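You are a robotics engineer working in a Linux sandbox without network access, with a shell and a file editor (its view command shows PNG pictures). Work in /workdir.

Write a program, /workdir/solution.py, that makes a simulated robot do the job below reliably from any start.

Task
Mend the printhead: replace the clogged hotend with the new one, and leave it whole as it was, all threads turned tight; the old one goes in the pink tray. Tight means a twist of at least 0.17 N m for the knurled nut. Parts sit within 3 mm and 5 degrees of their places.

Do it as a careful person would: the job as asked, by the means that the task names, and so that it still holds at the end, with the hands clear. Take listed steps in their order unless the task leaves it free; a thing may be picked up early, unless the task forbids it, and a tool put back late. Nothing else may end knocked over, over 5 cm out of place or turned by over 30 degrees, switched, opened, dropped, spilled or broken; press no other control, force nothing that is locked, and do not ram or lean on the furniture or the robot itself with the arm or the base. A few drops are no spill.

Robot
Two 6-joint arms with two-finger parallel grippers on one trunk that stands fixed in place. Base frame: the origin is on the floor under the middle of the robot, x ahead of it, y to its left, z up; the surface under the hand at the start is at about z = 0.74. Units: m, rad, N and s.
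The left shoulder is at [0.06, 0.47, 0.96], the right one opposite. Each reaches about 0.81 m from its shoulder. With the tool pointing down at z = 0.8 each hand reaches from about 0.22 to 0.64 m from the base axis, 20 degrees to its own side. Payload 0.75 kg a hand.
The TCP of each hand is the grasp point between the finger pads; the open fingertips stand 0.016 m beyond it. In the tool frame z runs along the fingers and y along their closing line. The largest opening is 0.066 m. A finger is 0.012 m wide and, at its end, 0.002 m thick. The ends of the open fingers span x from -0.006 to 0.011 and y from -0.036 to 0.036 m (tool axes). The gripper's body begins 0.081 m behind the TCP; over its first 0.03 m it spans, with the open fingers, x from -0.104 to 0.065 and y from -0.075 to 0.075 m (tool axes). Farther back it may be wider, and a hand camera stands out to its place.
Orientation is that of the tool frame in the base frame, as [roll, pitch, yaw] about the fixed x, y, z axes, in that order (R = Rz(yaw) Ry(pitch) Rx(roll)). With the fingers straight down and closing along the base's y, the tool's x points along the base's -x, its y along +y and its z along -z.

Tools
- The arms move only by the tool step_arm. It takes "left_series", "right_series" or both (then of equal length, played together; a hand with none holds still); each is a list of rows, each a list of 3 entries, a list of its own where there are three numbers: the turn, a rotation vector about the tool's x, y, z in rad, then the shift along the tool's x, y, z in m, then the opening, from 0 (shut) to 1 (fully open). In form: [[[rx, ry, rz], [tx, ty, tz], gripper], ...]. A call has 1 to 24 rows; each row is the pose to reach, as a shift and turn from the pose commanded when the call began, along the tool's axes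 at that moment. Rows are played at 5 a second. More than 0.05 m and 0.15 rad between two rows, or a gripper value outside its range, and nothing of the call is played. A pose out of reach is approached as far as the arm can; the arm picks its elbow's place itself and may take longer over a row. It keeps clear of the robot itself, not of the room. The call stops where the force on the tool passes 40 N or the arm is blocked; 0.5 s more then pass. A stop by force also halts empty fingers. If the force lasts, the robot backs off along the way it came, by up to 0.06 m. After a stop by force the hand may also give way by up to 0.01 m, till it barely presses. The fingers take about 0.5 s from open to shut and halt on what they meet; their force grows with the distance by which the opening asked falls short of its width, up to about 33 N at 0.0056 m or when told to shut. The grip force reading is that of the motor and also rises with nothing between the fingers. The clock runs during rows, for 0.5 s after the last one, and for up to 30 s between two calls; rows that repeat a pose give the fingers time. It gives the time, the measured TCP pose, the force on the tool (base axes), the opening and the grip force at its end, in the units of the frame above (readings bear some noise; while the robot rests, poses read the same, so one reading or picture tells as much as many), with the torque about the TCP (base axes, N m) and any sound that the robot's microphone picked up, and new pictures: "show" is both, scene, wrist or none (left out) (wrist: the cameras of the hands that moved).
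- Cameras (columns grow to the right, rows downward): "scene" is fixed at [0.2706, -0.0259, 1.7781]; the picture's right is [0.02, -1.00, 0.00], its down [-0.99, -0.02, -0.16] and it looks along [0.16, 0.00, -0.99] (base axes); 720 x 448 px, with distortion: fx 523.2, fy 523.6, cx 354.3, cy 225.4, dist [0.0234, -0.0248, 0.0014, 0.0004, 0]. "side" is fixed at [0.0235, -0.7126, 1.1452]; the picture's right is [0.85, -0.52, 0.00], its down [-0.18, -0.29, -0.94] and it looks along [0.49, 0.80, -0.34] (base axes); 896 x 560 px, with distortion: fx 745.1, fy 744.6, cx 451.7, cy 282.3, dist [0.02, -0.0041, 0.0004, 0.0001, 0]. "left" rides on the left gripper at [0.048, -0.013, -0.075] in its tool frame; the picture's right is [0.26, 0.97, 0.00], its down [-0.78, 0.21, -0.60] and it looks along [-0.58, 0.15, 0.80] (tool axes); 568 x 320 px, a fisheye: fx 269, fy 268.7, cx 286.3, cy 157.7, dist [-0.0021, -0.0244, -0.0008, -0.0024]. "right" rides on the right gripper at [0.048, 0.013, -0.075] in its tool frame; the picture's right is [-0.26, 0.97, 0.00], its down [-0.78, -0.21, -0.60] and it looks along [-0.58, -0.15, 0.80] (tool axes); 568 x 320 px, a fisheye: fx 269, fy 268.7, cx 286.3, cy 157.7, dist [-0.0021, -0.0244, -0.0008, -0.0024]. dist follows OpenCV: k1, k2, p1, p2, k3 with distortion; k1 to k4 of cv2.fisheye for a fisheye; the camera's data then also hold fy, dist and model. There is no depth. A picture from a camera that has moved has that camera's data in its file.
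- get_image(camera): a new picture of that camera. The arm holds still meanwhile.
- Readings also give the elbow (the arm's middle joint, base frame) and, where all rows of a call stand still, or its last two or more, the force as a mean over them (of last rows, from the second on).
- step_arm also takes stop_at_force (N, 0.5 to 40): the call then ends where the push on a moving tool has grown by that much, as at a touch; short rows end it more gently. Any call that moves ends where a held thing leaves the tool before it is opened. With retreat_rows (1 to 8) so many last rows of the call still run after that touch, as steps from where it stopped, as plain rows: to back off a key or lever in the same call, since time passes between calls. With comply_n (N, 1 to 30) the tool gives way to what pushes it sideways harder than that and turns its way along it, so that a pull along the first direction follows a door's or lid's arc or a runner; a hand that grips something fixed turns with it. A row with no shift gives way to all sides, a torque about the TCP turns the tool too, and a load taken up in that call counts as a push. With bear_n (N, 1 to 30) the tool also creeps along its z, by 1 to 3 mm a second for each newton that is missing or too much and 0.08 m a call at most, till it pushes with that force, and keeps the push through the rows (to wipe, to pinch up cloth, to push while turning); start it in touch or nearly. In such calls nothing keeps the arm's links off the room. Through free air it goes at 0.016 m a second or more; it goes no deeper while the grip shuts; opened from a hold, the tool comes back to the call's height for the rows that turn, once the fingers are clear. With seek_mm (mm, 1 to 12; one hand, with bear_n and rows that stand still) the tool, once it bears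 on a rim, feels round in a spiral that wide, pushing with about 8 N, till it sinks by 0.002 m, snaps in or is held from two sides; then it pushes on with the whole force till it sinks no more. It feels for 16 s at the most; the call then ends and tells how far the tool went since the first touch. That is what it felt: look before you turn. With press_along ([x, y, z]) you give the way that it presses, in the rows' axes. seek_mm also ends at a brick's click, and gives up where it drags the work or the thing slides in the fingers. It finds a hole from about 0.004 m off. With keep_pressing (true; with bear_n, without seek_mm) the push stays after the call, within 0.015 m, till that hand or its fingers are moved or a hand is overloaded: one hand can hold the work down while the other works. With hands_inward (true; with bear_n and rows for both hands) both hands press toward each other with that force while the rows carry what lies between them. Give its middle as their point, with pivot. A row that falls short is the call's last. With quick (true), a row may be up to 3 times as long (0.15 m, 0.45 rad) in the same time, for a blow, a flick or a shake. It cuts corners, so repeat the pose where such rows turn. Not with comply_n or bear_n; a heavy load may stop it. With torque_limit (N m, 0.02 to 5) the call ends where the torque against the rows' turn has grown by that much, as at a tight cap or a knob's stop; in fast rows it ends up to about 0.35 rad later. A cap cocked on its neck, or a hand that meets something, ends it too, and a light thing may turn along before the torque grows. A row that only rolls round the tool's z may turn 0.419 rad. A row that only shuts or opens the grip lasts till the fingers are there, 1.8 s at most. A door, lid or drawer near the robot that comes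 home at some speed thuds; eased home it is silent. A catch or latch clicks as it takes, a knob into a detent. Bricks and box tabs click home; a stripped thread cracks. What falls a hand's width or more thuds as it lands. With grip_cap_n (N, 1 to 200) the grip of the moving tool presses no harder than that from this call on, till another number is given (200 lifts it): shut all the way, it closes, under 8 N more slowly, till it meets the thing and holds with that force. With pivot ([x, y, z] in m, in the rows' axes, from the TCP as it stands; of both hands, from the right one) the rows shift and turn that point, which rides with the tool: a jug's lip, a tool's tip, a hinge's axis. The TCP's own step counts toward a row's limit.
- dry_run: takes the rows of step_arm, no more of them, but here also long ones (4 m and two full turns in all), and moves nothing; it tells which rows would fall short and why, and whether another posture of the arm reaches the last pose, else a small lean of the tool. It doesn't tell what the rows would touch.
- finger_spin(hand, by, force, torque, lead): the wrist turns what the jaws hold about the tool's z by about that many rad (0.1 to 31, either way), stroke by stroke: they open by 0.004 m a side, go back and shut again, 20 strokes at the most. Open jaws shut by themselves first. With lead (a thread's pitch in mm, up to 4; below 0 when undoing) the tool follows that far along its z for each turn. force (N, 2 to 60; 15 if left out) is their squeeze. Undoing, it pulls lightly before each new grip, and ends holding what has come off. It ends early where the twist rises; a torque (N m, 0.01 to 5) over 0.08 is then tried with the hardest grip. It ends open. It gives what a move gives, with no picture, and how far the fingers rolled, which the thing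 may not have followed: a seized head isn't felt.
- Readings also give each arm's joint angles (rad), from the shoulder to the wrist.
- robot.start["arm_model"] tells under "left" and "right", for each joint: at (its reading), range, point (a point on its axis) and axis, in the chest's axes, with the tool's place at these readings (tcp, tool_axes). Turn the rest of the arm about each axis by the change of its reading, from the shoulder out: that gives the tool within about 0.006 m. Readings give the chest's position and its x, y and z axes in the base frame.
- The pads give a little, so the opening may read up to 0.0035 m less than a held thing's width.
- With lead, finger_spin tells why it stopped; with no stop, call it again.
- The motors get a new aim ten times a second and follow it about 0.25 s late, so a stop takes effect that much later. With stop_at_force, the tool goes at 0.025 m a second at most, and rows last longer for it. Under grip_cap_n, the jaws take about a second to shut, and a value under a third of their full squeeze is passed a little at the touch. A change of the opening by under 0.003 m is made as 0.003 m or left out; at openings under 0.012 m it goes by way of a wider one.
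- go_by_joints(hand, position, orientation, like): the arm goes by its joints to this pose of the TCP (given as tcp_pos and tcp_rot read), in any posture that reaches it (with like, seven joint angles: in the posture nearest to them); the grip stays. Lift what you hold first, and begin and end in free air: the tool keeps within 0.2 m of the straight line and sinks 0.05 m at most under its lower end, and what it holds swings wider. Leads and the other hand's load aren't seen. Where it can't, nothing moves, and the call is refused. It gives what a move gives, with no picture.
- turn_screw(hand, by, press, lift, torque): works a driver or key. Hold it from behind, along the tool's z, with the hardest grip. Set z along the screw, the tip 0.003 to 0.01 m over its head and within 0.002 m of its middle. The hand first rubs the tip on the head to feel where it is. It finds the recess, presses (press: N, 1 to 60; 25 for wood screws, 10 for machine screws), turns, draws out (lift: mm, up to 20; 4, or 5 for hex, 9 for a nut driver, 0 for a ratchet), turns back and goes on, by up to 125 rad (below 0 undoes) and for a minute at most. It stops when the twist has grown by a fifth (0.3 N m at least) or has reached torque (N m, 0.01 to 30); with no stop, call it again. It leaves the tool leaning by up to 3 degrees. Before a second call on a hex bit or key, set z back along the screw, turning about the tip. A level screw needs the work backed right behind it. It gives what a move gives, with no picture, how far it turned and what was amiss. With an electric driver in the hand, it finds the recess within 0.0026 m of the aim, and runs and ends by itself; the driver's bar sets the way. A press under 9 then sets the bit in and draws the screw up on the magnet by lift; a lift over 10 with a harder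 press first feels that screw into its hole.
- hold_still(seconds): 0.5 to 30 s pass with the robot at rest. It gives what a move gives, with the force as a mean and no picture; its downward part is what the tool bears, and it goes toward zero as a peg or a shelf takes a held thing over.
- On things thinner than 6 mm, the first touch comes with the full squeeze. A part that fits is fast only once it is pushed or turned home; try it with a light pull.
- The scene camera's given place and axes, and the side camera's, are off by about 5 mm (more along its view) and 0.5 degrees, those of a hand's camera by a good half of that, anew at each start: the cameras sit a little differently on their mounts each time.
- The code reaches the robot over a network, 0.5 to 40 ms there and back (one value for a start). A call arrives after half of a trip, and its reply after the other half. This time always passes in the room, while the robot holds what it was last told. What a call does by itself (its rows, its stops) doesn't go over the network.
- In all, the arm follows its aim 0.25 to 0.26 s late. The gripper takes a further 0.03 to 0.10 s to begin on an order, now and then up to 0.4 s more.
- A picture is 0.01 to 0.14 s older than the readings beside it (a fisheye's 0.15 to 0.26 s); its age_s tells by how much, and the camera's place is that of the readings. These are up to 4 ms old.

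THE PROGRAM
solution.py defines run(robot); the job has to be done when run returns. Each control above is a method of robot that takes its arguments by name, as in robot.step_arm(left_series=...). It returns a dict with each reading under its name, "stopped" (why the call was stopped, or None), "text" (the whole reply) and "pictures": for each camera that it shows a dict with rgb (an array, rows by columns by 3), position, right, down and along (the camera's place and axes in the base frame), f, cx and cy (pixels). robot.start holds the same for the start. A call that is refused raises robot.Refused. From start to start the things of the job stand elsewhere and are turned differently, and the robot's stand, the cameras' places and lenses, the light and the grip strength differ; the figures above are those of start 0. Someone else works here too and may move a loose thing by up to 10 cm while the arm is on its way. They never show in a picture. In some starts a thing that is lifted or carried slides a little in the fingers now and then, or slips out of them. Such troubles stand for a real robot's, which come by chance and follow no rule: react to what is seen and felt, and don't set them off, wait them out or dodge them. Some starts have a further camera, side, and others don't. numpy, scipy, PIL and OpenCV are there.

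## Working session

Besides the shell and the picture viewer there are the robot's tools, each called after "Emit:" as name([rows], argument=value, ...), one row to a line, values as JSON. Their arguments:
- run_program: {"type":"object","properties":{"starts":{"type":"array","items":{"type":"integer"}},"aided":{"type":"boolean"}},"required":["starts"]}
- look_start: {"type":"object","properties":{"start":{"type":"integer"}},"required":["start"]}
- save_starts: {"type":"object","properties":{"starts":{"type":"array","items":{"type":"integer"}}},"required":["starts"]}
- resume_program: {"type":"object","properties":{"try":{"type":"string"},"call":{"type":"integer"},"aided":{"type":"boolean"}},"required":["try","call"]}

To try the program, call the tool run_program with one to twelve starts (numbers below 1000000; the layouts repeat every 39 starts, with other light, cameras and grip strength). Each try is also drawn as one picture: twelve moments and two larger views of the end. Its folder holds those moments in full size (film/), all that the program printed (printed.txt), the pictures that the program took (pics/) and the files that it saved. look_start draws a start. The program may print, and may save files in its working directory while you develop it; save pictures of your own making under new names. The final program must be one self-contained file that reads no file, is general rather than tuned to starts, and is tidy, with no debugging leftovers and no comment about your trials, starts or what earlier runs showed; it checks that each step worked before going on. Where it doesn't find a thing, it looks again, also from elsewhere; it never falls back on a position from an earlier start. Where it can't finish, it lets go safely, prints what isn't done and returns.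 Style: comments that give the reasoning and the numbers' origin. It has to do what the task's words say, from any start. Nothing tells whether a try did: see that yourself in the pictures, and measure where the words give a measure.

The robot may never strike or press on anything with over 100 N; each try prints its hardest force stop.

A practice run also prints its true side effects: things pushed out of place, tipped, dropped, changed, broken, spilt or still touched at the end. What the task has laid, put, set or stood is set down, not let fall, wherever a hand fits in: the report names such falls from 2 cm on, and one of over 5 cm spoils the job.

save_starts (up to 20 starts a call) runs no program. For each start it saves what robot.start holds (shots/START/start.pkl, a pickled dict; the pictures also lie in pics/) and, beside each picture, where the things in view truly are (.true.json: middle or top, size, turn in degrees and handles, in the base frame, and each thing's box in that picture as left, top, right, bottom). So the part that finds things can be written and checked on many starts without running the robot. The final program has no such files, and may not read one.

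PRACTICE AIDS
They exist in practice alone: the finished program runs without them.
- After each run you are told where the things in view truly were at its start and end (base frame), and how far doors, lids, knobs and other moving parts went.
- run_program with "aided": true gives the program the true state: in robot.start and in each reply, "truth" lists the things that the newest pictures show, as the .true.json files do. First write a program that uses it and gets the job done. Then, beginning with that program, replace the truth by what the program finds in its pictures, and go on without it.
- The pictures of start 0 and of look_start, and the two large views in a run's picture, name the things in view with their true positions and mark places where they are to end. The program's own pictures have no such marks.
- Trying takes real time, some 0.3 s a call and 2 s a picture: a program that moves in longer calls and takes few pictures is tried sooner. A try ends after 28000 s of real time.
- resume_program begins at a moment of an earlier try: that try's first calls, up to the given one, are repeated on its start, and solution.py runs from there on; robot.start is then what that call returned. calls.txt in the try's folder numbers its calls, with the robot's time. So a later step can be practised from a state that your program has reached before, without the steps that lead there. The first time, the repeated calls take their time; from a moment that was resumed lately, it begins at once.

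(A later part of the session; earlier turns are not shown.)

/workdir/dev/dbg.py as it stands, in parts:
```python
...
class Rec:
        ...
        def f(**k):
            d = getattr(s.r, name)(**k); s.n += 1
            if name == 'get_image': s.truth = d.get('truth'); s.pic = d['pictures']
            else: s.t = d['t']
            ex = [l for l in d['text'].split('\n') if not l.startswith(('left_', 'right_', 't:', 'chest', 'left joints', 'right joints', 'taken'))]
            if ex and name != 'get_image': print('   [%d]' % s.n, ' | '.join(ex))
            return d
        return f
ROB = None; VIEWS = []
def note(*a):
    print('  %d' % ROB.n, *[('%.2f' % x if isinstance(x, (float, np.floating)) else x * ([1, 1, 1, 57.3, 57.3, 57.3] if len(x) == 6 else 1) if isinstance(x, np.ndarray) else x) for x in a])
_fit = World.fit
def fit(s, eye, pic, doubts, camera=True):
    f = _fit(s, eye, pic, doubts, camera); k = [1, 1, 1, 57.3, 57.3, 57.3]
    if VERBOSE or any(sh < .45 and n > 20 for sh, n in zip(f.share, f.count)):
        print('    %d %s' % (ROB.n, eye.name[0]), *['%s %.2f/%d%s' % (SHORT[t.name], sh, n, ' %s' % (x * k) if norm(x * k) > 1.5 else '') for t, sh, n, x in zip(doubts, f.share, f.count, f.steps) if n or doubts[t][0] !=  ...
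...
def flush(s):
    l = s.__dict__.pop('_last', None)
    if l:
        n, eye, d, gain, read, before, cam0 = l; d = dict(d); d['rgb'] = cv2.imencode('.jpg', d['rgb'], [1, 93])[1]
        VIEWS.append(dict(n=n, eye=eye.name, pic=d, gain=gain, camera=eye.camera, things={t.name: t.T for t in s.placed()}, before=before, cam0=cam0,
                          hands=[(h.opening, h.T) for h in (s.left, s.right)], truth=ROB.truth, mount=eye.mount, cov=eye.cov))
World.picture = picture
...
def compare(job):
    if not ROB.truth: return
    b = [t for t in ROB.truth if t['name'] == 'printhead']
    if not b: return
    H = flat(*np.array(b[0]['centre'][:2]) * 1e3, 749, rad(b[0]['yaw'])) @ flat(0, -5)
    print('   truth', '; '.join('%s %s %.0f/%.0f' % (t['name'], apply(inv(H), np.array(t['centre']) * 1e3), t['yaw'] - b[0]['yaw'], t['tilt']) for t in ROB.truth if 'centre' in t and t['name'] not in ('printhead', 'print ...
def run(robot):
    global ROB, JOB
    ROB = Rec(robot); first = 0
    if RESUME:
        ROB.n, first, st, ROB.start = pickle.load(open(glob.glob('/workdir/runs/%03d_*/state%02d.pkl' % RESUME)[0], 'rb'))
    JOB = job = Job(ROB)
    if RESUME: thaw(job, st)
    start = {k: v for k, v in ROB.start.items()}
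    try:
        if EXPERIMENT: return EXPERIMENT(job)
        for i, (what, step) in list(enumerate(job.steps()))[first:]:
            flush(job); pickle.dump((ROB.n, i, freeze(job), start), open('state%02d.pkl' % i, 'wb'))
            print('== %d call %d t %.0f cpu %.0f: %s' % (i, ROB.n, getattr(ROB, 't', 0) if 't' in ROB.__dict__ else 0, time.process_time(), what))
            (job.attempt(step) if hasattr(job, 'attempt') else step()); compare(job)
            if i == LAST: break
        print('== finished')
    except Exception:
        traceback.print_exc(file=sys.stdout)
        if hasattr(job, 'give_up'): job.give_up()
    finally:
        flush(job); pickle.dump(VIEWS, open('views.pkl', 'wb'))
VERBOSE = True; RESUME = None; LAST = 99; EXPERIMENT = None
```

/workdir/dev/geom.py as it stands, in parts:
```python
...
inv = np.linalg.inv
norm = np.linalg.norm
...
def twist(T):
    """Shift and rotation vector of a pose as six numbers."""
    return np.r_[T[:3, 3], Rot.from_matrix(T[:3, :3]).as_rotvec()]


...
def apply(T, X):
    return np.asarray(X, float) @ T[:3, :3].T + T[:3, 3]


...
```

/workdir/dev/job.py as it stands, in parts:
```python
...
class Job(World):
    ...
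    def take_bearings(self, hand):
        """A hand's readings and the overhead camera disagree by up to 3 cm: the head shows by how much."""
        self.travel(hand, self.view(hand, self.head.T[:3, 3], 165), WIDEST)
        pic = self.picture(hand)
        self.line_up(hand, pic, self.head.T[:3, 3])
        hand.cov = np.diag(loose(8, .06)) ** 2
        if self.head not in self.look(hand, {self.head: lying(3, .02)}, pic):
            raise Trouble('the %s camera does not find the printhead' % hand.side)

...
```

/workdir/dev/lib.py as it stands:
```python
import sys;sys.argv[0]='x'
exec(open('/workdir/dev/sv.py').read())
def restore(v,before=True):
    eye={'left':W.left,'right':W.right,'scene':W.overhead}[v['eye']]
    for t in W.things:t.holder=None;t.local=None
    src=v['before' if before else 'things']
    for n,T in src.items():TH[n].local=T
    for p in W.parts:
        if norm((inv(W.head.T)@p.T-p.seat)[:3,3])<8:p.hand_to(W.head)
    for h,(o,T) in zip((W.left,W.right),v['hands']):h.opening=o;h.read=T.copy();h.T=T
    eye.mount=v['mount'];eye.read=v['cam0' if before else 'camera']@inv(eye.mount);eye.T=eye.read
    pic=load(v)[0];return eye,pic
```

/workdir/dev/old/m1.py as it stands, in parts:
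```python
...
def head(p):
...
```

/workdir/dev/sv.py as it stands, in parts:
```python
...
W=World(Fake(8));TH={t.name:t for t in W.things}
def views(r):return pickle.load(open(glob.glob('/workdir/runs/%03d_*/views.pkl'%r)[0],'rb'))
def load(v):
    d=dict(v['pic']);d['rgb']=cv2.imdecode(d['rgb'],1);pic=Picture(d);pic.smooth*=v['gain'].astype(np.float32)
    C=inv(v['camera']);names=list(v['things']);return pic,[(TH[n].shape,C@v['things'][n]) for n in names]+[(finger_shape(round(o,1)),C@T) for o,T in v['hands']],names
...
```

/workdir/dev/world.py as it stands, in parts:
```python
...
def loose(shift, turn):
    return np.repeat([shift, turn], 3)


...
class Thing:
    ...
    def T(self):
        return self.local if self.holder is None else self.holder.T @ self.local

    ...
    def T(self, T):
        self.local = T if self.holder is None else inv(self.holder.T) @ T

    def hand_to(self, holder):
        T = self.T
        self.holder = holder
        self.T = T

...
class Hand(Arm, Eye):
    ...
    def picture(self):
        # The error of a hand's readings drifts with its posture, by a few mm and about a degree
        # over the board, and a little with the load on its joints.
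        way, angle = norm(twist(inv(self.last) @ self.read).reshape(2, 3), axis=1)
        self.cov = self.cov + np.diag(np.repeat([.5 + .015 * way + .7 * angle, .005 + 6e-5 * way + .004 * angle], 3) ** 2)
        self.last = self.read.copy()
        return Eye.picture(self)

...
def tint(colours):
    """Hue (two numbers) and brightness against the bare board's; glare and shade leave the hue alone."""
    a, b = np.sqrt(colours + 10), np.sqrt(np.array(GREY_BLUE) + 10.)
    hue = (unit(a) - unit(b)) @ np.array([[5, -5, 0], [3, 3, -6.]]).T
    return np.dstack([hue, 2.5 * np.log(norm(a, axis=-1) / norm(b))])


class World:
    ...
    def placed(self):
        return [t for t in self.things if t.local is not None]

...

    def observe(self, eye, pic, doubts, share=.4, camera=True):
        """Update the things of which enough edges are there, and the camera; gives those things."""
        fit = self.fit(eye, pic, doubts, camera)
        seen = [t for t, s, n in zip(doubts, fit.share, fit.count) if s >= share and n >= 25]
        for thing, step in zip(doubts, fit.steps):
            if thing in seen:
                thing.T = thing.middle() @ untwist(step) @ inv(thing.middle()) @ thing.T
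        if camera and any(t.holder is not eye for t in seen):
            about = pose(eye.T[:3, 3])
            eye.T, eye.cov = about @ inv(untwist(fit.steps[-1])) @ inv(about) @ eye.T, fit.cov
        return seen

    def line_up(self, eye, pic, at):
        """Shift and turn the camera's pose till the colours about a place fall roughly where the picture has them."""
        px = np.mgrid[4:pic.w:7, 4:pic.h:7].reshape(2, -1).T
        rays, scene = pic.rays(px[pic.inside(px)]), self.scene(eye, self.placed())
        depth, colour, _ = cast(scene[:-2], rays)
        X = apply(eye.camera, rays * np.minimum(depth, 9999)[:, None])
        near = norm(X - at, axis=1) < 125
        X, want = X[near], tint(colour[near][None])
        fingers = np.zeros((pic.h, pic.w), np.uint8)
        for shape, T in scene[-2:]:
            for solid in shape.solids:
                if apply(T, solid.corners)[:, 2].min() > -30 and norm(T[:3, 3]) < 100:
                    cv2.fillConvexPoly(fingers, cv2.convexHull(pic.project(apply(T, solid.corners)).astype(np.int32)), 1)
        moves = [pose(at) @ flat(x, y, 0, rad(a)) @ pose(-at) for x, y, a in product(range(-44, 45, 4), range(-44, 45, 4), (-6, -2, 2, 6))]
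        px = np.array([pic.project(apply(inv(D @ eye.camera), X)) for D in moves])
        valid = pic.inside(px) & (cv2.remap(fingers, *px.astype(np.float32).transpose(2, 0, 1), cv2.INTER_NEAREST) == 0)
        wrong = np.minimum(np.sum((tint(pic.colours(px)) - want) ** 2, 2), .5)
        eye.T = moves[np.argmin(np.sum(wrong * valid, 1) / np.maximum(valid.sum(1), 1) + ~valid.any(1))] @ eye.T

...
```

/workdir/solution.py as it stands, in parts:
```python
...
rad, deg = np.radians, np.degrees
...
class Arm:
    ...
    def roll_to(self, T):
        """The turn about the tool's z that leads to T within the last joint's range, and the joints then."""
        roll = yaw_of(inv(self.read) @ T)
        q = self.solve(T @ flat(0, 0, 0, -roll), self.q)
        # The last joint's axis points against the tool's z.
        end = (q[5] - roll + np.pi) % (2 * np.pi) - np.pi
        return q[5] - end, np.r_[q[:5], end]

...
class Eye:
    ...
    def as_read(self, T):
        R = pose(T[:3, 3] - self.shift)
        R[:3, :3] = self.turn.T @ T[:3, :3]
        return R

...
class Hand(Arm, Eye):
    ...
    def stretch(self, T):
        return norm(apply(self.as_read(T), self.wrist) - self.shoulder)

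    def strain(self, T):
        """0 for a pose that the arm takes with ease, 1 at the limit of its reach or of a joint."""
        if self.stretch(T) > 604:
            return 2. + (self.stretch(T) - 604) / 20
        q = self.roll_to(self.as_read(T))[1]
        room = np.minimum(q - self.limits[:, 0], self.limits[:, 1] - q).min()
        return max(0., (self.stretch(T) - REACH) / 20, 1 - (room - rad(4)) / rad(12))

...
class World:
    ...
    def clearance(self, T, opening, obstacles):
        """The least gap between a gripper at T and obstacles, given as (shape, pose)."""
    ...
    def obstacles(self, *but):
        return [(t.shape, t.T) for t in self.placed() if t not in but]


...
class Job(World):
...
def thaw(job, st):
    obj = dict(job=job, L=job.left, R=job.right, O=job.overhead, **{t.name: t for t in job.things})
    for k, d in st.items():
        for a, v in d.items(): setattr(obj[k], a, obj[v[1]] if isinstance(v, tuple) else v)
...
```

View /workdir/v/a.png

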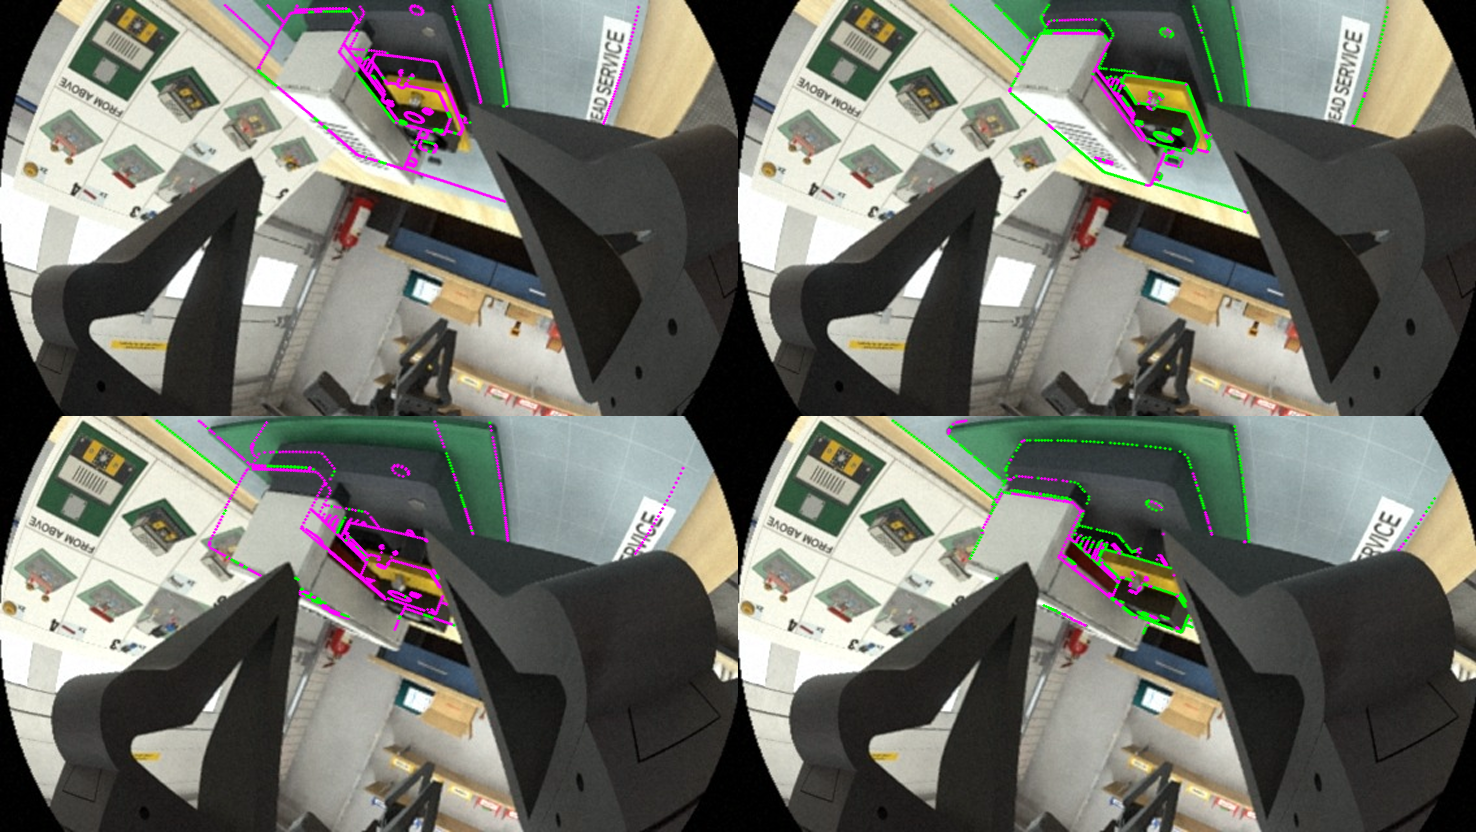

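```bash
cd /workdir/dev; python3 - <<'E'
s=open('track.py').read()
s+="        self.whole = good.sum() / (len(good) + 20)\n"
open('track.py','w').write(s)
w=open('world.py').read()
w=w.replace('''    def observe(self, eye, pic, doubts, share=.4, camera=True):
        """Update the things of which enough edges are there, and the camera; gives those things."""
        fit = self.fit(eye, pic, doubts, camera)
''','''    def observe(self, eye, pic, doubts, share=.4):
        """Update the things of which enough edges are there, and the camera; gives those things."""
        fit, best = self.fit(eye, pic, doubts), eye.T
        # A right fit finds some four in five edges. If not, a hand may be farther off than was thought.
        for by_colours in (False, True):
            if fit.whole < .66 and eye is not self.overhead:
                eye.cov = np.diag(loose(8, .05)) ** 2
                if by_colours:
                    self.line_up(eye, pic)
                other = self.fit(eye, pic, doubts)
                if other.whole * other.count.sum() > 1.2 * fit.whole * fit.count.sum() and other.whole > .5:
                    fit, best = other, eye.T
        eye.T = best
''')
w=w.replace("if camera and any(t.holder is not eye for t in seen):","if any(t.holder is not eye for t in seen):")
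w=w.replace('''    def line_up(self, eye, pic, at):
        """Shift and turn the camera's pose till the colours about a place fall roughly where the picture has them."""
''','''    def line_up(self, eye, pic):
        """Shift and turn the camera's pose till the colours about the head fall roughly where the picture has them."""
        at = self.head.T[:3, 3]
''')
w=w.replace('''        X, want = X[near], tint(colour[near][None])
''','''        if near.sum() < 50:
            return
        X, want = X[near], tint(colour[near][None])
''')
w=w.replace('''        way, angle = norm(twist(inv(self.last) @ self.read).reshape(2, 3), axis=1)
        self.cov = self.cov + np.diag(np.repeat([.5 + .015 * way + .7 * angle, .005 + 6e-5 * way + .004 * angle], 3) ** 2)
''','''        way, angle = norm(twist(inv(self.last) @ self.read).reshape(2, 3), axis=1)
        swing = norm((self.last - self.read)[:3, 2])
        self.cov = self.cov + np.diag(loose(.5 + .02 * way + .5 * angle + 5 * swing, .005 + 6e-5 * way + .004 * angle + .015 * swing)) ** 2
''')
open('world.py','w').write(w)
s=open('job.py').read()
s=s.replace("self.line_up(hand, pic, self.head.T[:3, 3])","self.line_up(hand, pic)")
open('job.py','w').write(s)
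d=open('dbg.py').read()
d=d.replace("truth=ROB.truth, mount=eye.mount, cov=eye.cov))","truth=ROB.truth, mount=eye.mount, cov=eye.cov, read=read, q=getattr(eye, 'q', None), holders={t.name: getattr(t.holder, 'name', None) for t in s.placed()}))")
open('dbg.py','w').write(d)
l=open('lib.py').read()
l=l.replace('''    for p in W.parts:
        if norm((inv(W.head.T)@p.T-p.seat)[:3,3])<8:p.hand_to(W.head)
''','')
l=l.replace('''    pic=load(v)[0]''','''    for n,h in v['holders'].items():
        if h and TH[n].local is not None:TH[n].hand_to({'left':W.left,'right':W.right,'printhead':W.head}[h])
    pic=load(v)[0]''')
open('lib.py','w').write(l)
E
./build "LAST=3"
```

```text
(no output)
```

Emit:
run_program(starts=[8], aided=true)

```text
start 8: the program ran to its end; ended at 96 s after 68 calls; force stops 0; side effects: none; picture: runs/021_start8/film.png
truly, at the start (base frame, m): printhead middle [0.423, 0.156, 0.781], turned -89.0 degrees; new hotend middle [0.329, 0.262, 0.757], turned -101.0 degrees; fan duct middle [0.375, 0.155, 0.801], turned -89.0 degrees; head cover middle [0.418, 0.156, 0.802], turned -89.0 degrees; clogged hotend middle [0.4, 0.156, 0.785], turned -89.0 degrees; pink tray top [0.343, -0.116, 0.753], turned -89.0 degrees; scrap tray middle [0.343, -0.116, 0.759], turned -89.0 degrees; print head kit board middle [0.418, 0.156, 0.748], turned -89.0 degrees; print head leaflet middle [0.731, 0.223, 0.873], turned -86.0 degrees
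truly, at the end (base frame, m): printhead middle [0.423, 0.156, 0.781], turned -89.0 degrees; new hotend middle [0.329, 0.262, 0.757], turned -101.0 degrees; clamp bar middle [0.418, 0.156, 0.798], turned -89.0 degrees; fan duct middle [0.302, 0.145, 0.757], turned -89.0 degrees; knurled nut middle [0.417, 0.19, 0.81], turned -89.0 degrees; knurled nut middle [0.418, 0.122, 0.81], turned -89.0 degrees; head cover middle [0.495, 0.335, 0.773], turned -87.0 degrees; clogged hotend middle [0.4, 0.156, 0.785], turned -89.0 degrees; pink tray top [0.343, -0.116, 0.753], turned -89.0 degrees; print head kit board middle [0.418, 0.156, 0.748], turned -89.0 degrees; scrap tray middle [0.343, -0.116, 0.759], turned -89.0 degrees; print head leaflet middle [0.731, 0.223, 0.873], turned -86.0 degrees
.4 -0.9  0.   0.  -0.   0.2] brd 0.72/136 | cam 2.4 1.1
    23 l duct 0.83/229 cov 1.00/849 head 0.72/435 brd 0.52/46 | cam 0.3 0.3
  24 settle 1 True [-2.2 -0.4 -1.1 -0.   0.  -0.1] [-0.6  0.7 -0.2  0.1 -0.1 -0. ]
    26 l duct 0.76/169 cov 0.98/833 head 0.73/404 brd 0.41/25 | cam 0.4 0.1
  26 settle 0 True [-0.4 -0.1  0.2 -0.2 -0.  -0.2] [-0.4 -0.1  0.2 -0.2 -0.  -0.2]
   [30] heard: pop
    33 l duct 0.79/79 cov 0.94/809 [ 0.1  1.9  1.2  6.4  0.1 -0.3] head 0.94/243 brd 0.73/52 | cam 0.7 0.3
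    40 l duct 1.00/9 cov 0.86/741 head 0.82/155 [ 0.7 -1.7 -0.  -0.   0.  -0.2] brd 0.83/108 | cam 4.8 0.8
    44 l duct 0.83/50 cov 1.00/929 head 0.73/301 brd 0.81/199 | cam 1.6 0.2
   truth new hotend [-107.6  -87.1    8. ] -12/0; clamp bar [-0.1  0.  49. ] 0/0; fan duct [  0.2 -43.   52. ] 0/0; knurled nut [-34.1  -0.4  61. ] 0/0; knurled nut [33.9 -0.6 61. ] 0/0; head cover [-177.7   80.1   24. ] 2/0; clogged hotend [ -0.4 -18.   36. ] 0/0; print head kit board [-0.1  0.  -1. ] 0/0; scrap tray [270.6 -79.7  10. ] 0/0
== 2 call 44 t 74 cpu 14: take the fan duct off
    47 l nR 0.77/68 bar 0.47/38 old 0.58/94 duct 0.93/526 head 0.79/616 brd 0.96/278 | cam 9.4 0.9
    49 l nR 0.75/50 bar 0.54/36 old 0.50/71 duct 0.92/499 head 0.77/566 brd 0.93/253 | cam 0.5 0.2
  53 settle 4 False [-0.3 -1.5  0.7 -0.5  0.1  0.1] [-0.9 -0.5 -1.   0.   0.3  0.1]
    55 l nR 0.75/69 bar 0.53/27 old 0.53/71 duct 0.95/528 head 0.73/493 brd 0.90/209 | cam 0.3 0.1
  57 settle 2 True [-2.4  0.8 -2.2  0.2  0.6 -0.2] [-0.5 -0.1 -0.1  0.  -0.   0.1]
    60 l nR 0.78/59 bar 0.49/40 old 0.65/101 duct 0.83/432 head 0.74/358 brd 0.97/231 | cam 0.6 0.1
    64 l bar 0.38/17 old 0.25/37 duct 0.75/392 head 0.75/147 brd 0.94/130 | cam 1.3 0.4
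    68 l bar 0.49/20 old 0.42/88 duct 0.81/463 head 0.66/152 brd 0.91/189 | cam 1.3 0.2
   truth new hotend [-107.6  -87.1    8. ] -12/0; clamp bar [-0.1  0.  49. ] 0/0; fan duct [   8.9 -116.2    8. ] 0/0; knurled nut [33.9 -0.6 61. ] 0/0; head cover [-177.7   80.1   24. ] 2/0; clogged hotend [ -0.4 -18.   36. ] 0/0; print head kit board [-0.1  0.  -1. ] 0/0; scrap tray [270.6 -79.7  10. ] 0/0
== 3 call 68 t 96 cpu 16: draw the head within reach
   truth new hotend [-107.6  -87.1    8. ] -12/0; clamp bar [-0.1  0.  49. ] 0/0; fan duct [   8.9 -116.2    8. ] 0/0; knurled nut [33.9 -0.6 61. ] 0/0; head cover [-177.7   80.1   24. ] 2/0; clogged hotend [ -0.4 -18.   36. ] 0/0; print head kit board [-0.1  0.  -1. ] 0/0; scrap tray [270.6 -79.7  10. ] 0/0
== finished
```

```bash
cd /workdir/dev; python3 - <<'E'
d=open('dbg.py').read()
d=d.replace("ROB = None; VIEWS = []","""ROB = None; VIEWS = []
import builtins
LOG = []
def print(*a, **k):
    LOG.append(' '.join(str(x) for x in a))
    with open('log.txt', 'a') as f: f.write(LOG[-1] + '\\n')""")
d=d.replace("traceback.print_exc(file=sys.stdout)","print(traceback.format_exc())")
d=d.replace("pickle.dump(VIEWS, open('views.pkl', 'wb'))","pickle.dump(VIEWS, open('views.pkl', 'wb')); builtins.print([l for l in LOG if l.startswith('== ')][-1], '|', LOG[-1][-200:] if not LOG[-1].startswith('==') else '', '| troubles', sum('!!' in l for l in LOG))")
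d=d.replace("print('== finished')","print('== finished call %d t %.0f cpu %.0f' % (ROB.n, ROB.t, time.process_time()))")
d=d.replace("""    print('   truth', '; '.join('%s %s %.0f/%.0f' % (t['name'], apply(inv(H), np.array(t['centre']) * 1e3), t['yaw'] - b[0]['yaw'], t['tilt']) for t in ROB.truth if 'centre' in t and t['name'] not in ('printhead', 'print head leaflet')))""",
"""    items = ['%s %s %.0f/%.0f' % (t['name'], apply(inv(H), np.array(t['centre']) * 1e3), t['yaw'] - b[0]['yaw'], t['tilt']) for t in ROB.truth if 'centre' in t and t['name'] not in ('printhead', 'print head leaflet')]
    print('   truth', '; '.join(i for i in items if i not in SAID)); SAID.update(items)
SAID = set()""")
open('dbg.py','w').write(d)
E
./build "RESUME=(21,3); LAST=6"
```

```text
(no output)
```

Emit:
resume_program(try="021_start8", call=68, aided=true)

```text
start 8: the program ran to its end; ended at 356 s after 192 calls; force stops 0; side effects: none; picture: runs/022_start8/film.png
truly, at the start (base frame, m): printhead middle [0.423, 0.156, 0.781], turned -89.0 degrees; new hotend middle [0.329, 0.262, 0.757], turned -101.0 degrees; fan duct middle [0.375, 0.155, 0.801], turned -89.0 degrees; head cover middle [0.418, 0.156, 0.802], turned -89.0 degrees; clogged hotend middle [0.4, 0.156, 0.785], turned -89.0 degrees; pink tray top [0.343, -0.116, 0.753], turned -89.0 degrees; scrap tray middle [0.343, -0.116, 0.759], turned -89.0 degrees; print head kit board middle [0.418, 0.156, 0.748], turned -89.0 degrees; print head leaflet middle [0.731, 0.223, 0.873], turned -86.0 degrees
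truly, at the end (base frame, m): printhead middle [0.422, 0.159, 0.781], turned -88.0 degrees; new hotend middle [0.329, 0.262, 0.757], turned -101.0 degrees; clamp bar middle [0.304, 0.036, 0.753], turned -88.0 degrees; fan duct middle [0.302, 0.145, 0.757], turned -89.0 degrees; knurled nut middle [0.426, 0.276, 0.756], turned -90.0 degrees; knurled nut middle [0.403, 0.325, 0.756], turned -96.0 degrees; head cover middle [0.495, 0.335, 0.773], turned -87.0 degrees; clogged hotend middle [0.399, 0.158, 0.785], turned -88.0 degrees; pink tray top [0.343, -0.115, 0.753], turned -89.0 degrees; scrap tray middle [0.343, -0.115, 0.759], turned -89.0 degrees; print head kit board middle [0.418, 0.156, 0.748], turned -89.0 degrees
== finished call 260 t 356 cpu 21 |  | troubles 0
```

```bash
cd /workdir; cut -c1-200 runs/022*/log.txt | head -120
```

```text
== 3 call 68 t 0 cpu 0: draw the head within reach
== 4 call 68 t 0 cpu 0: undo the left nut
    73 l nR 0.26/47 bar 0.95/109 old 0.71/92 nL 0.68/121 head 0.77/908 brd 0.76/205 | cam 4.5 0.4
    76 l nR 0.55/99 bar 0.66/73 old 0.62/63 nL 0.68/117 head 0.69/604 brd 0.77/78 | cam 1.5 0.4
  76 nut [-34.   -0.1  52.7] head yaw -0.35
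  82 settle 6 False [-0.3 -0.8  1.8 -0.1 -0.1  0. ] [ 0.8 -0.4 -0.5 -0.1 -0.3  0. ]
    88 l nR 0.56/101 bar 0.54/63 old 0.72/71 nL 0.72/124 head 0.68/599 brd 0.75/77 | cam 0.2 0.1
  88 nut [-34.   -0.2  53.4] head yaw -0.12
  88 settle 0 True [-0.2 -0.3 -0.9 -0.1 -0.3  0. ] [-0.2 -0.3 -0.9 -0.1 -0.3  0. ]
    93 l nR 0.52/94 bar 0.62/75 old 0.56/58 nL 0.64/113 head 0.72/653 brd 0.76/77 | cam 0.4 0.2
  93 nut [-34.2  -0.3  54. ] head yaw -0.19
  93 settle 0 True [-0.2  0.5 -1.   0.1  0.  -0. ] [-0.2  0.5 -1.   0.1  0.  -0. ]
    98 l nR 0.54/97 bar 0.44/53 old 0.68/77 nL 0.67/119 head 0.71/658 brd 0.78/79 | cam 0.2 0.1
  98 nut [-34.2  -0.4  54.8] head yaw -0.23
  99 settle 1 True [-0.4  0.7 -1.1  0.2  0.   0. ] [-0.4 -0.4  0.  -0.2 -0.   0.1]
    104 l nR 0.53/96 bar 0.57/70 old 0.65/66 nL 0.73/129 head 0.64/559 brd 0.76/78 | cam 0.1 0.1
    104 l nR 0.53/96 bar 0.57/70 old 0.66/67 nL 0.74/130 head 0.64/563 brd 0.76/78 | cam 0.2 0.1
    104 l nR 0.53/96 bar 0.60/72 old 0.63/66 nL 0.73/128 head 0.64/560 brd 0.76/77 | cam 1.4 1.9
  104 nut [-34.1  -0.6  55.6] head yaw -0.32
  110 settle 6 False [ 0.5 -1.3  2.4 -0.5 -0.3  0. ] [-0.4 -0.5 -0.1 -0.2 -0.1 -0.1]
    115 l nR 0.51/91 bar 0.41/52 old 0.72/71 nL 0.69/122 head 0.70/657 brd 0.79/81 | cam 0.3 0.2
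    115 l nR 0.51/92 bar 0.40/50 old 0.72/71 nL 0.69/121 head 0.71/663 brd 0.79/81 | cam 0.6 0.2
    115 l nR 0.51/92 bar 0.40/50 old 0.73/71 nL 0.69/122 head 0.70/659 brd 0.78/80 | cam 1.8 2.0
  115 nut [-34.1  -0.7  56.4] head yaw 0.11
  116 settle 1 True [-0.8 -0.4 -0.3 -0.4 -0.2  0. ] [-0.5 -0.3 -0.4 -0.4 -0.3  0. ]
    121 l nR 0.54/97 bar 0.46/59 old 0.74/69 nL 0.72/126 head 0.68/629 brd 0.76/77 | cam 0.4 0.0
    121 l nR 0.54/98 bar 0.44/56 old 0.77/75 nL 0.72/127 head 0.68/626 brd 0.76/77 | cam 0.8 0.1
    121 l nR 0.54/98 bar 0.46/58 old 0.76/77 nL 0.73/128 head 0.68/633 brd 0.75/76 | cam 2.0 1.9
  121 nut [-34.1  -0.7  57.2] head yaw 0.06
  121 settle 0 True [ 0.2 -0.3 -0.5 -0.4 -0.4  0. ] [ 0.2 -0.3 -0.5 -0.4 -0.4  0. ]
    126 l nR 0.50/90 bar 0.39/51 old 0.71/70 nL 0.76/134 head 0.67/622 brd 0.78/79 | cam 0.1 0.1
    126 l nR 0.50/90 bar 0.40/50 old 0.71/71 nL 0.76/133 head 0.66/622 brd 0.79/80 | cam 0.2 0.2
    126 l nR 0.50/90 bar 0.39/49 old 0.69/68 nL 0.77/135 head 0.66/621 brd 0.79/80 | cam 1.5 1.8
  126 nut [-34.2  -0.7  58.1] head yaw 0.06
  129 settle 3 True [ 0.1 -0.8 -0.4 -0.4 -0.3 -0. ] [-0.4  0.  -0.2 -0.2 -0.1  0. ]
    133 l nR 0.73/47 bar 0.43/56 old 0.79/198 nL 0.45/77 head 0.77/482 brd 0.94/215 | cam 1.4 0.4
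    137 l bar 0.86/43 nL 0.47/86 head 0.82/416 brd 0.98/150 | cam 1.8 0.4
    141 l bar 0.82/61 old 0.52/13 nL 0.56/103 head 0.77/421 brd 0.96/175 | cam 0.4 0.2
   truth new hotend [-107.1  -83.3    8. ] -13/0; clamp bar [-0.2  0.  49. ] 0/0; fan duct [   8.8 -114.4    8. ] -1/0; knurled nut [-117.8   14.1    7. ] -2/0; head cover [-174.3   85.1   24. ] 1/0; 
== 5 call 141 t 207 cpu 9: undo the right nut
    145 l bar 0.88/211 old 0.61/178 nR 0.61/110 head 0.71/795 brd 0.80/267 | cam 3.5 0.6
    148 l bar 0.71/35 old 0.57/106 nR 0.64/110 head 0.71/612 brd 0.74/45 | cam 0.9 0.5
  148 nut [33.6 -0.4 52.8] head yaw 0.46
  152 settle 4 True [-1.6 -1.   2.1  0.1  0.4 -0. ] [-0.1  0.5  0.3  0.5 -0.1 -0.2]
    158 l bar 0.33/36 old 0.53/118 nR 0.58/101 head 0.71/670 brd 0.78/45 | cam 0.4 0.2
    158 l bar 0.45/44 old 0.59/134 nR 0.59/102 head 0.71/668 brd 0.76/45 | cam 0.7 0.2
    158 l bar 0.48/48 old 0.58/132 nR 0.59/102 head 0.71/673 brd 0.78/45 | cam 0.9 2.0
  158 nut [33.5 -0.4 53.6] head yaw 0.54
  163 settle 5 True [ 0.6 -0.2 -1.1  0.4 -0.3 -0. ] [-0.3  0.2  1.1  0.5 -0.1 -0.1]
    168 l bar 0.63/42 old 0.54/113 nR 0.62/111 head 0.71/612 brd 0.73/47 | cam 0.3 0.2
    168 l bar 0.60/40 old 0.58/132 nR 0.61/109 head 0.71/634 brd 0.71/47 | cam 0.3 0.2
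    168 l bar 0.59/40 old 0.59/137 nR 0.61/109 head 0.72/617 brd 0.72/48 | cam 0.4 1.8
  168 nut [33.6 -0.4 54.5] head yaw 0.56
  174 settle 6 False [-0.6 -1.6  0.2  0.3 -0.1 -0. ] [-1.  -0.3 -0.5  0.5  0.2 -0.1]
    179 l bar 0.70/39 old 0.61/135 nR 0.59/105 head 0.71/678 brd 0.73/52 | cam 0.4 0.1
  179 nut [33.5 -0.4 55.4] head yaw 0.52
  184 settle 5 True [-1.3 -1.4 -0.6  0.3  0.1 -0. ] [ 0.3 -0.4  1.   0.5 -0.4  0.1]
    189 l bar 0.43/38 old 0.58/124 nR 0.55/98 head 0.71/614 brd 0.78/45 | cam 0.3 0.1
    189 l bar 0.44/39 old 0.57/123 nR 0.54/96 head 0.72/620 brd 0.78/45 | cam 1.2 0.2
    189 l bar 0.42/38 old 0.60/133 nR 0.54/95 head 0.72/629 brd 0.74/42 | cam 2.4 1.9
  189 nut [33.5 -0.4 56.3] head yaw 0.52
  193 settle 4 True [ 0.1 -0.5  2.6  0.5 -0.3  0. ] [ 0.4 -0.   0.8  0.5 -0.3 -0. ]
    198 l bar 0.36/36 old 0.55/139 nR 0.54/96 head 0.72/691 brd 0.75/46 | cam 0.5 0.2
    198 l bar 0.37/37 old 0.59/137 nR 0.54/96 head 0.72/689 brd 0.74/45 | cam 1.0 0.2
    198 l bar 0.37/37 old 0.59/137 nR 0.54/97 head 0.72/688 brd 0.75/46 | cam 0.5 1.9
  198 nut [33.6 -0.3 57.1] head yaw 0.53
  204 settle 6 False [-1.  -0.4 -0.6  0.8 -0.2  0. ] [-1.5 -1.9 -0.8  0.5 -0.  -0. ]
    209 l bar 0.51/35 old 0.58/124 nR 0.62/110 head 0.74/687 brd 0.73/51 | cam 0.3 0.1
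  209 nut [33.6 -0.3 58. ] head yaw 0.64
  215 settle 6 False [-2.1  0.8 -1.2  0.6  0.7 -0. ] [-1.1  0.3 -0.5  0.6  0.5  0. ]
    220 l bar 0.37/40 old 0.58/144 nR 0.61/108 head 0.71/660 brd 0.73/53 | cam 0.3 0.1
    220 l bar 0.39/43 old 0.61/156 nR 0.61/108 head 0.71/657 brd 0.73/53 | cam 0.5 0.2
    220 l bar 0.39/43 old 0.59/152 nR 0.61/108 head 0.71/658 brd 0.73/53 | cam 0.7 1.8
  220 nut [33.3 -0.4 59. ] head yaw 0.59
  222 settle 2 True [-0.9  0.1 -1.2  0.4  0.4 -0. ] [-0.4 -0.1 -0.4  0.4  0.3  0. ]
    226 l bar 0.79/66 [-0.4  1.4  0.  -0.   0.  -0.5] old 0.51/43 nR 0.47/83 head 0.67/695 brd 0.82/192 | cam 0.5 0.4
    226 l bar 0.79/67 old 0.51/39 nR 0.47/83 head 0.66/677 brd 0.84/196 | cam 0.6 0.5
    226 l bar 0.77/65 old 0.51/39 nR 0.47/83 head 0.66/677 brd 0.83/195 | cam 1.5 1.8
    230 l nR 0.57/101 head 0.84/64 [ 1.3 -1.7 -0.   0.  -0.   0.3] brd 0.87/124 | cam 5.5 0.7
    234 l nR 0.69/123 head 0.84/62 brd 0.87/148 | cam 0.8 0.3
   truth new hotend [-106.2  -84.3    8. ] -13/0; fan duct [   9.8 -115.4    8. ] -1/0; knurled nut [-116.8   13.1    7. ] -2/0; knurled nut [-166.6   -8.2    7. ] -8/0; head cover [-173.3   84.1   24
== 6 call 234 t 334 cpu 19: take the clamp bar off
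    237 l old 0.56/204 bar 0.83/166 head 0.69/692 [-1.6  1.9  0.   0.   0.  -0.5] brd 0.86/250 | cam 5.7 0.8
    239 l old 0.56/161 bar 0.98/308 head 0.75/652 brd 0.74/198 | cam 1.3 0.2
  243 settle 4 False [-1.4  0.3 -1.4  0.  -0.1  0.1] [ 0.4 -0.4  0.5  0.  -0.4 -0.1]
    245 l old 0.52/133 bar 0.92/296 head 0.71/558 brd 0.74/148 | cam 0.4 0.1
  249 settle 4 False [-1.9 -0.8 -0.5  0.1  0.4 -0.1] [ 0.8  0.3  0.   0.4 -0.3 -0. ]
    252 l old 0.58/195 bar 0.79/267 head 0.76/552 brd 0.80/143 | cam 0.7 0.2
    256 l bar 0.66/172 [-0.   0.9 -0.9  1.8 -0.6 -0.3] head 1.00/52 brd 0.83/86 | cam 3.9 0.3
    260 l bar 0.85/291 [ 1.7 -2.1  0.  -0.   0.  -0.2] head 0.69/37 [ 1.3  1.   0.  -0.  -0.  -0.2] brd 0.86/86 | cam 4.3 0.9
   truth clamp bar [ 118.8 -117.2    4. ] 0/0; scrap tray [271.1 -83.5  10. ] -1/0
== finished call 260 t 356 cpu 21
```

```bash
cd /workdir/dev; sed -i 's/if fit.whole < .66 and/if fit.whole < .6 and/' world.py; sed -i 's/            if i == LAST: break/            if i == LAST: flush(job); pickle.dump((ROB.n, i + 1, freeze(job), start), open("state%02d.pkl" % (i + 1), "wb")); break/' dbg.py; ./build "RESUME=(22,6); LAST=11"
```

```text
(no output)
```

Emit:
resume_program(try="022_start8", call=234, aided=true)

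```text
start 8: the program ran to its end; ended at 389 s after 46 calls; force stops 0; side effects: none; picture: runs/023_start8/film.png
truly, at the start (base frame, m): printhead middle [0.423, 0.156, 0.781], turned -89.0 degrees; new hotend middle [0.329, 0.262, 0.757], turned -101.0 degrees; fan duct middle [0.375, 0.155, 0.801], turned -89.0 degrees; head cover middle [0.418, 0.156, 0.802], turned -89.0 degrees; clogged hotend middle [0.4, 0.156, 0.785], turned -89.0 degrees; pink tray top [0.343, -0.116, 0.753], turned -89.0 degrees; scrap tray middle [0.343, -0.116, 0.759], turned -89.0 degrees; print head kit board middle [0.418, 0.156, 0.748], turned -89.0 degrees; print head leaflet middle [0.731, 0.223, 0.873], turned -86.0 degrees
truly, at the end (base frame, m): printhead middle [0.422, 0.159, 0.781], turned -88.0 degrees; new hotend middle [0.329, 0.262, 0.757], turned -101.0 degrees; clamp bar middle [0.304, 0.035, 0.753], turned -87.0 degrees; fan duct middle [0.302, 0.145, 0.757], turned -89.0 degrees; knurled nut middle [0.426, 0.276, 0.756], turned -90.0 degrees; knurled nut middle [0.403, 0.325, 0.756], turned -96.0 degrees; head cover middle [0.495, 0.335, 0.773], turned -87.0 degrees; clogged hotend middle [0.376, 0.013, 0.757], turned 151.0 degrees; pink tray top [0.343, -0.116, 0.753], turned -89.0 degrees; scrap tray middle [0.343, -0.116, 0.759], turned -89.0 degrees; print head kit board middle [0.418, 0.156, 0.748], turned -89.0 degrees; print head leaflet middle [0.731, 0.223, 0.873], turned -86.0 degrees
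== 8 call 277 t 382 cpu 5: lay the clogged hotend in the tray |  "solution.py", line 733, in check
    raise Trouble('the %s arm was stopped (%s)' % (self.side, self.reply['stopped'] or 'out of reach'))
<run_path>.Trouble: the right arm was stopped (out of reach)
 | troubles 0
```

```bash
cd /workdir; cut -c1-170 runs/023*/log.txt | sed -n '/== 7/,$p' | head -150
```

```text
== 7 call 253 t 352 cpu 2: take the clogged hotend out
    257 l old 0.81/399 head 0.79/959 brd 0.70/133 | cam 6.6 0.7
    259 l old 0.55/407 head 0.71/723 brd 0.71/111 | cam 0.5 0.2
  261 settle 2 True [-2.1 -0.5 -1.1 -0.   0.3 -0.1] [-0.5 -0.4  0.6 -0.  -0.2  0. ]
    263 l old 0.67/392 [ 0.1 -1.6  0.  -0.   0.  -0.1] head 0.71/612 brd 0.76/93 | cam 0.3 0.1
  264 settle 1 True [-1.4 -0.8 -0.4  0.1  0.1 -0.1] [-0.5 -0.6  0.1  0.1 -0.1 -0.1]
    267 l old 0.72/443 [ 0.6  1.4 -0.9 -0.4 -1.8 -1.2] head 0.80/689 brd 0.73/126 | cam 0.3 0.0
    271 l old 0.87/570 head 0.00/0 brd 0.86/114 | cam 8.6 0.9
    275 l old 0.85/670 [ 1.9  0.9  0.   0.  -0.  -0.8] head 0.00/0 brd 0.79/103 | cam 1.8 0.5
   truth clogged hotend [144.3 -46.1   8. ] 239/0
== 8 call 277 t 382 cpu 5: lay the clogged hotend in the tray
    279 r old 0.32/244 [-1.4  0.4 -0.  -0.  -0.   6.9] head 0.90/18 brd 0.95/70 | cam 10.0 1.9
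    279 r old 0.30/222 [-1.8 -0.6 -0.   0.  -0.   6.6] head 0.90/18 brd 0.79/73 | cam 10.7 3.2
    279 r old 0.26/171 [ 2.2 -0.  -0.   0.   0.  -1.6] head 0.00/0 brd 0.07/8 | cam 4.9 2.9
    279 r old 0.68/418 [-0.3 -2.6  0.  -0.   0.  -0.1] | cam 0.0 0.0
    279 r old 0.69/421 [-0.3 -0.3  0.  -0.   0.   9.8] | cam 0.0 0.0
    279 r old 0.36/174 [ 5.9 -1.8  0.  -0.   0.  16.8] | cam 0.0 0.0
   [280] right hand out of reach, approached as far as the arm can: row 1 (row 1: joint 6 at its end (1 is at the shoulder); short by 0.001 m and 0.105 rad)
Traceback (most recent call last):
  File "solution.py", line 1525, in run
    (job.attempt(step) if hasattr(job, 'attempt') else step()); compare(job)
                                                       ~~~~^^
  File "solution.py", line 1396, in old_to_tray
    self.pick(hand, old)
    ~~~~~~~~~^^^^^^^^^^^
  File "solution.py", line 1086, in pick
    self.travel(hand, aim, gape)
    ~~~~~~~~~~~^^^^^^^^^^^^^^^^^
  File "solution.py", line 1057, in travel
    hand.go(goal, opening)
    ~~~~~~~^^^^^^^^^^^^^^^
  File "solution.py", line 737, in go
    self.check(self.follow(self.line(self.read, goal, step, self.roll_to(goal)[0]), opening, free))
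    ~~~~~~~~~~^^^^^^^^^^^^^^^^^^^^^^^^^^^^^^^^^^^^^^^^^^^^^^^^^^^^^^^^^^^^^^^^^^^^^^^^^^^^^^^^^^^^^
  File "solution.py", line 733, in check
    raise Trouble('the %s arm was stopped (%s)' % (self.side, self.reply['stopped'] or 'out of reach'))
<run_path>.Trouble: the right arm was stopped (out of reach)
```

```bash
cd /workdir; cat > dev/st.py <<'E'
# load a saved state offline
import sys,pickle,glob
exec(open('/workdir/solution.py').read())
import builtins;print=builtins.print
class Fk:
    def __init__(s,start):s.start=start;s.Refused=Exception;s.n=0
def state(run,step):
    global ROB,JOB
    n,i,st,start=pickle.load(open(glob.glob('/workdir/runs/%03d_*/state%02d.pkl'%(run,step))[0],'rb'))
    ROB=Fk(start);JOB=job=Job(ROB);thaw(job,st);return job
E
cat > dev/t5.py <<'E'
exec(open('/workdir/dev/st.py').read())
j=state(23,8);h=j.right
print(deg(h.limits).T,deg(h.q))
for g in j.old.holds:
    T=j.old.T@g;print('%.2f %.0f'%(h.strain(T),h.stretch(T)),deg(h.roll_to(h.as_read(T))[0]),deg(h.roll_to(h.as_read(T))[1]),j.clearance(T,33,j.obstacles(j.old)))
V=pickle.load(open('/workdir/runs/023_start8/views.pkl','rb'));print(deg(V[-1]['q']))
E
python3 dev/t5.py; python3 dev/sv.py 23 "[275,279]" 1.2 2
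```

```text
[[-175. -104.    2. -175. -105. -175.]
 [ 175.   70.  178.  175.  126.  175.]] [  2.8 -17.3 120.5  -2.1  72.8  -1.4]
0.25 566 120.31960568277297 [ 59.7  57.   52.9  -5.4  70.5 -63.5] 8.0
0.40 573 -59.680394317227055 [ 59.7  58.8  49.2  -5.4  72.4 116.3] 8.0
0.00 510 120.24054802121998 [ 59.1  46.1  76.4  -5.3  42.9 -62.9] 6.731786678997651
3.22 628 -59.601162557471056 [ 60.1  99.1   0.2  -7.6 128.2 111.7] 6.731786678997651
2.89 622 120.39883744252894 [ 60.   96.5   0.2  -7.1 125.1 -67.8] 6.705904774487408
0.00 517 -59.75945197878002 [ 59.2  47.1  74.1  -5.2  44.3 116.9] 6.705904774487408
0.00 466 120.1700305269819 [ 58.5  41.2  90.8  -5.2  20.5 -63. ] 5.6995893423491
5.48 674 -59.530194738246884 [ 59.9 121.9   0.2 -30.3 172.3  88.5] -6.800584377361005
5.17 667 120.46980526175314 [ 60.  118.8   0.2 -28.9 169.5 -89.9] 5.6526421860705796
0.00 472 -59.829969473018096 [ 58.5  41.7  89.   -4.9  21.7 116.7] 5.6526421860705796
[ 58.8  39.9  79.2  -4.2  46.4 175.1]
```

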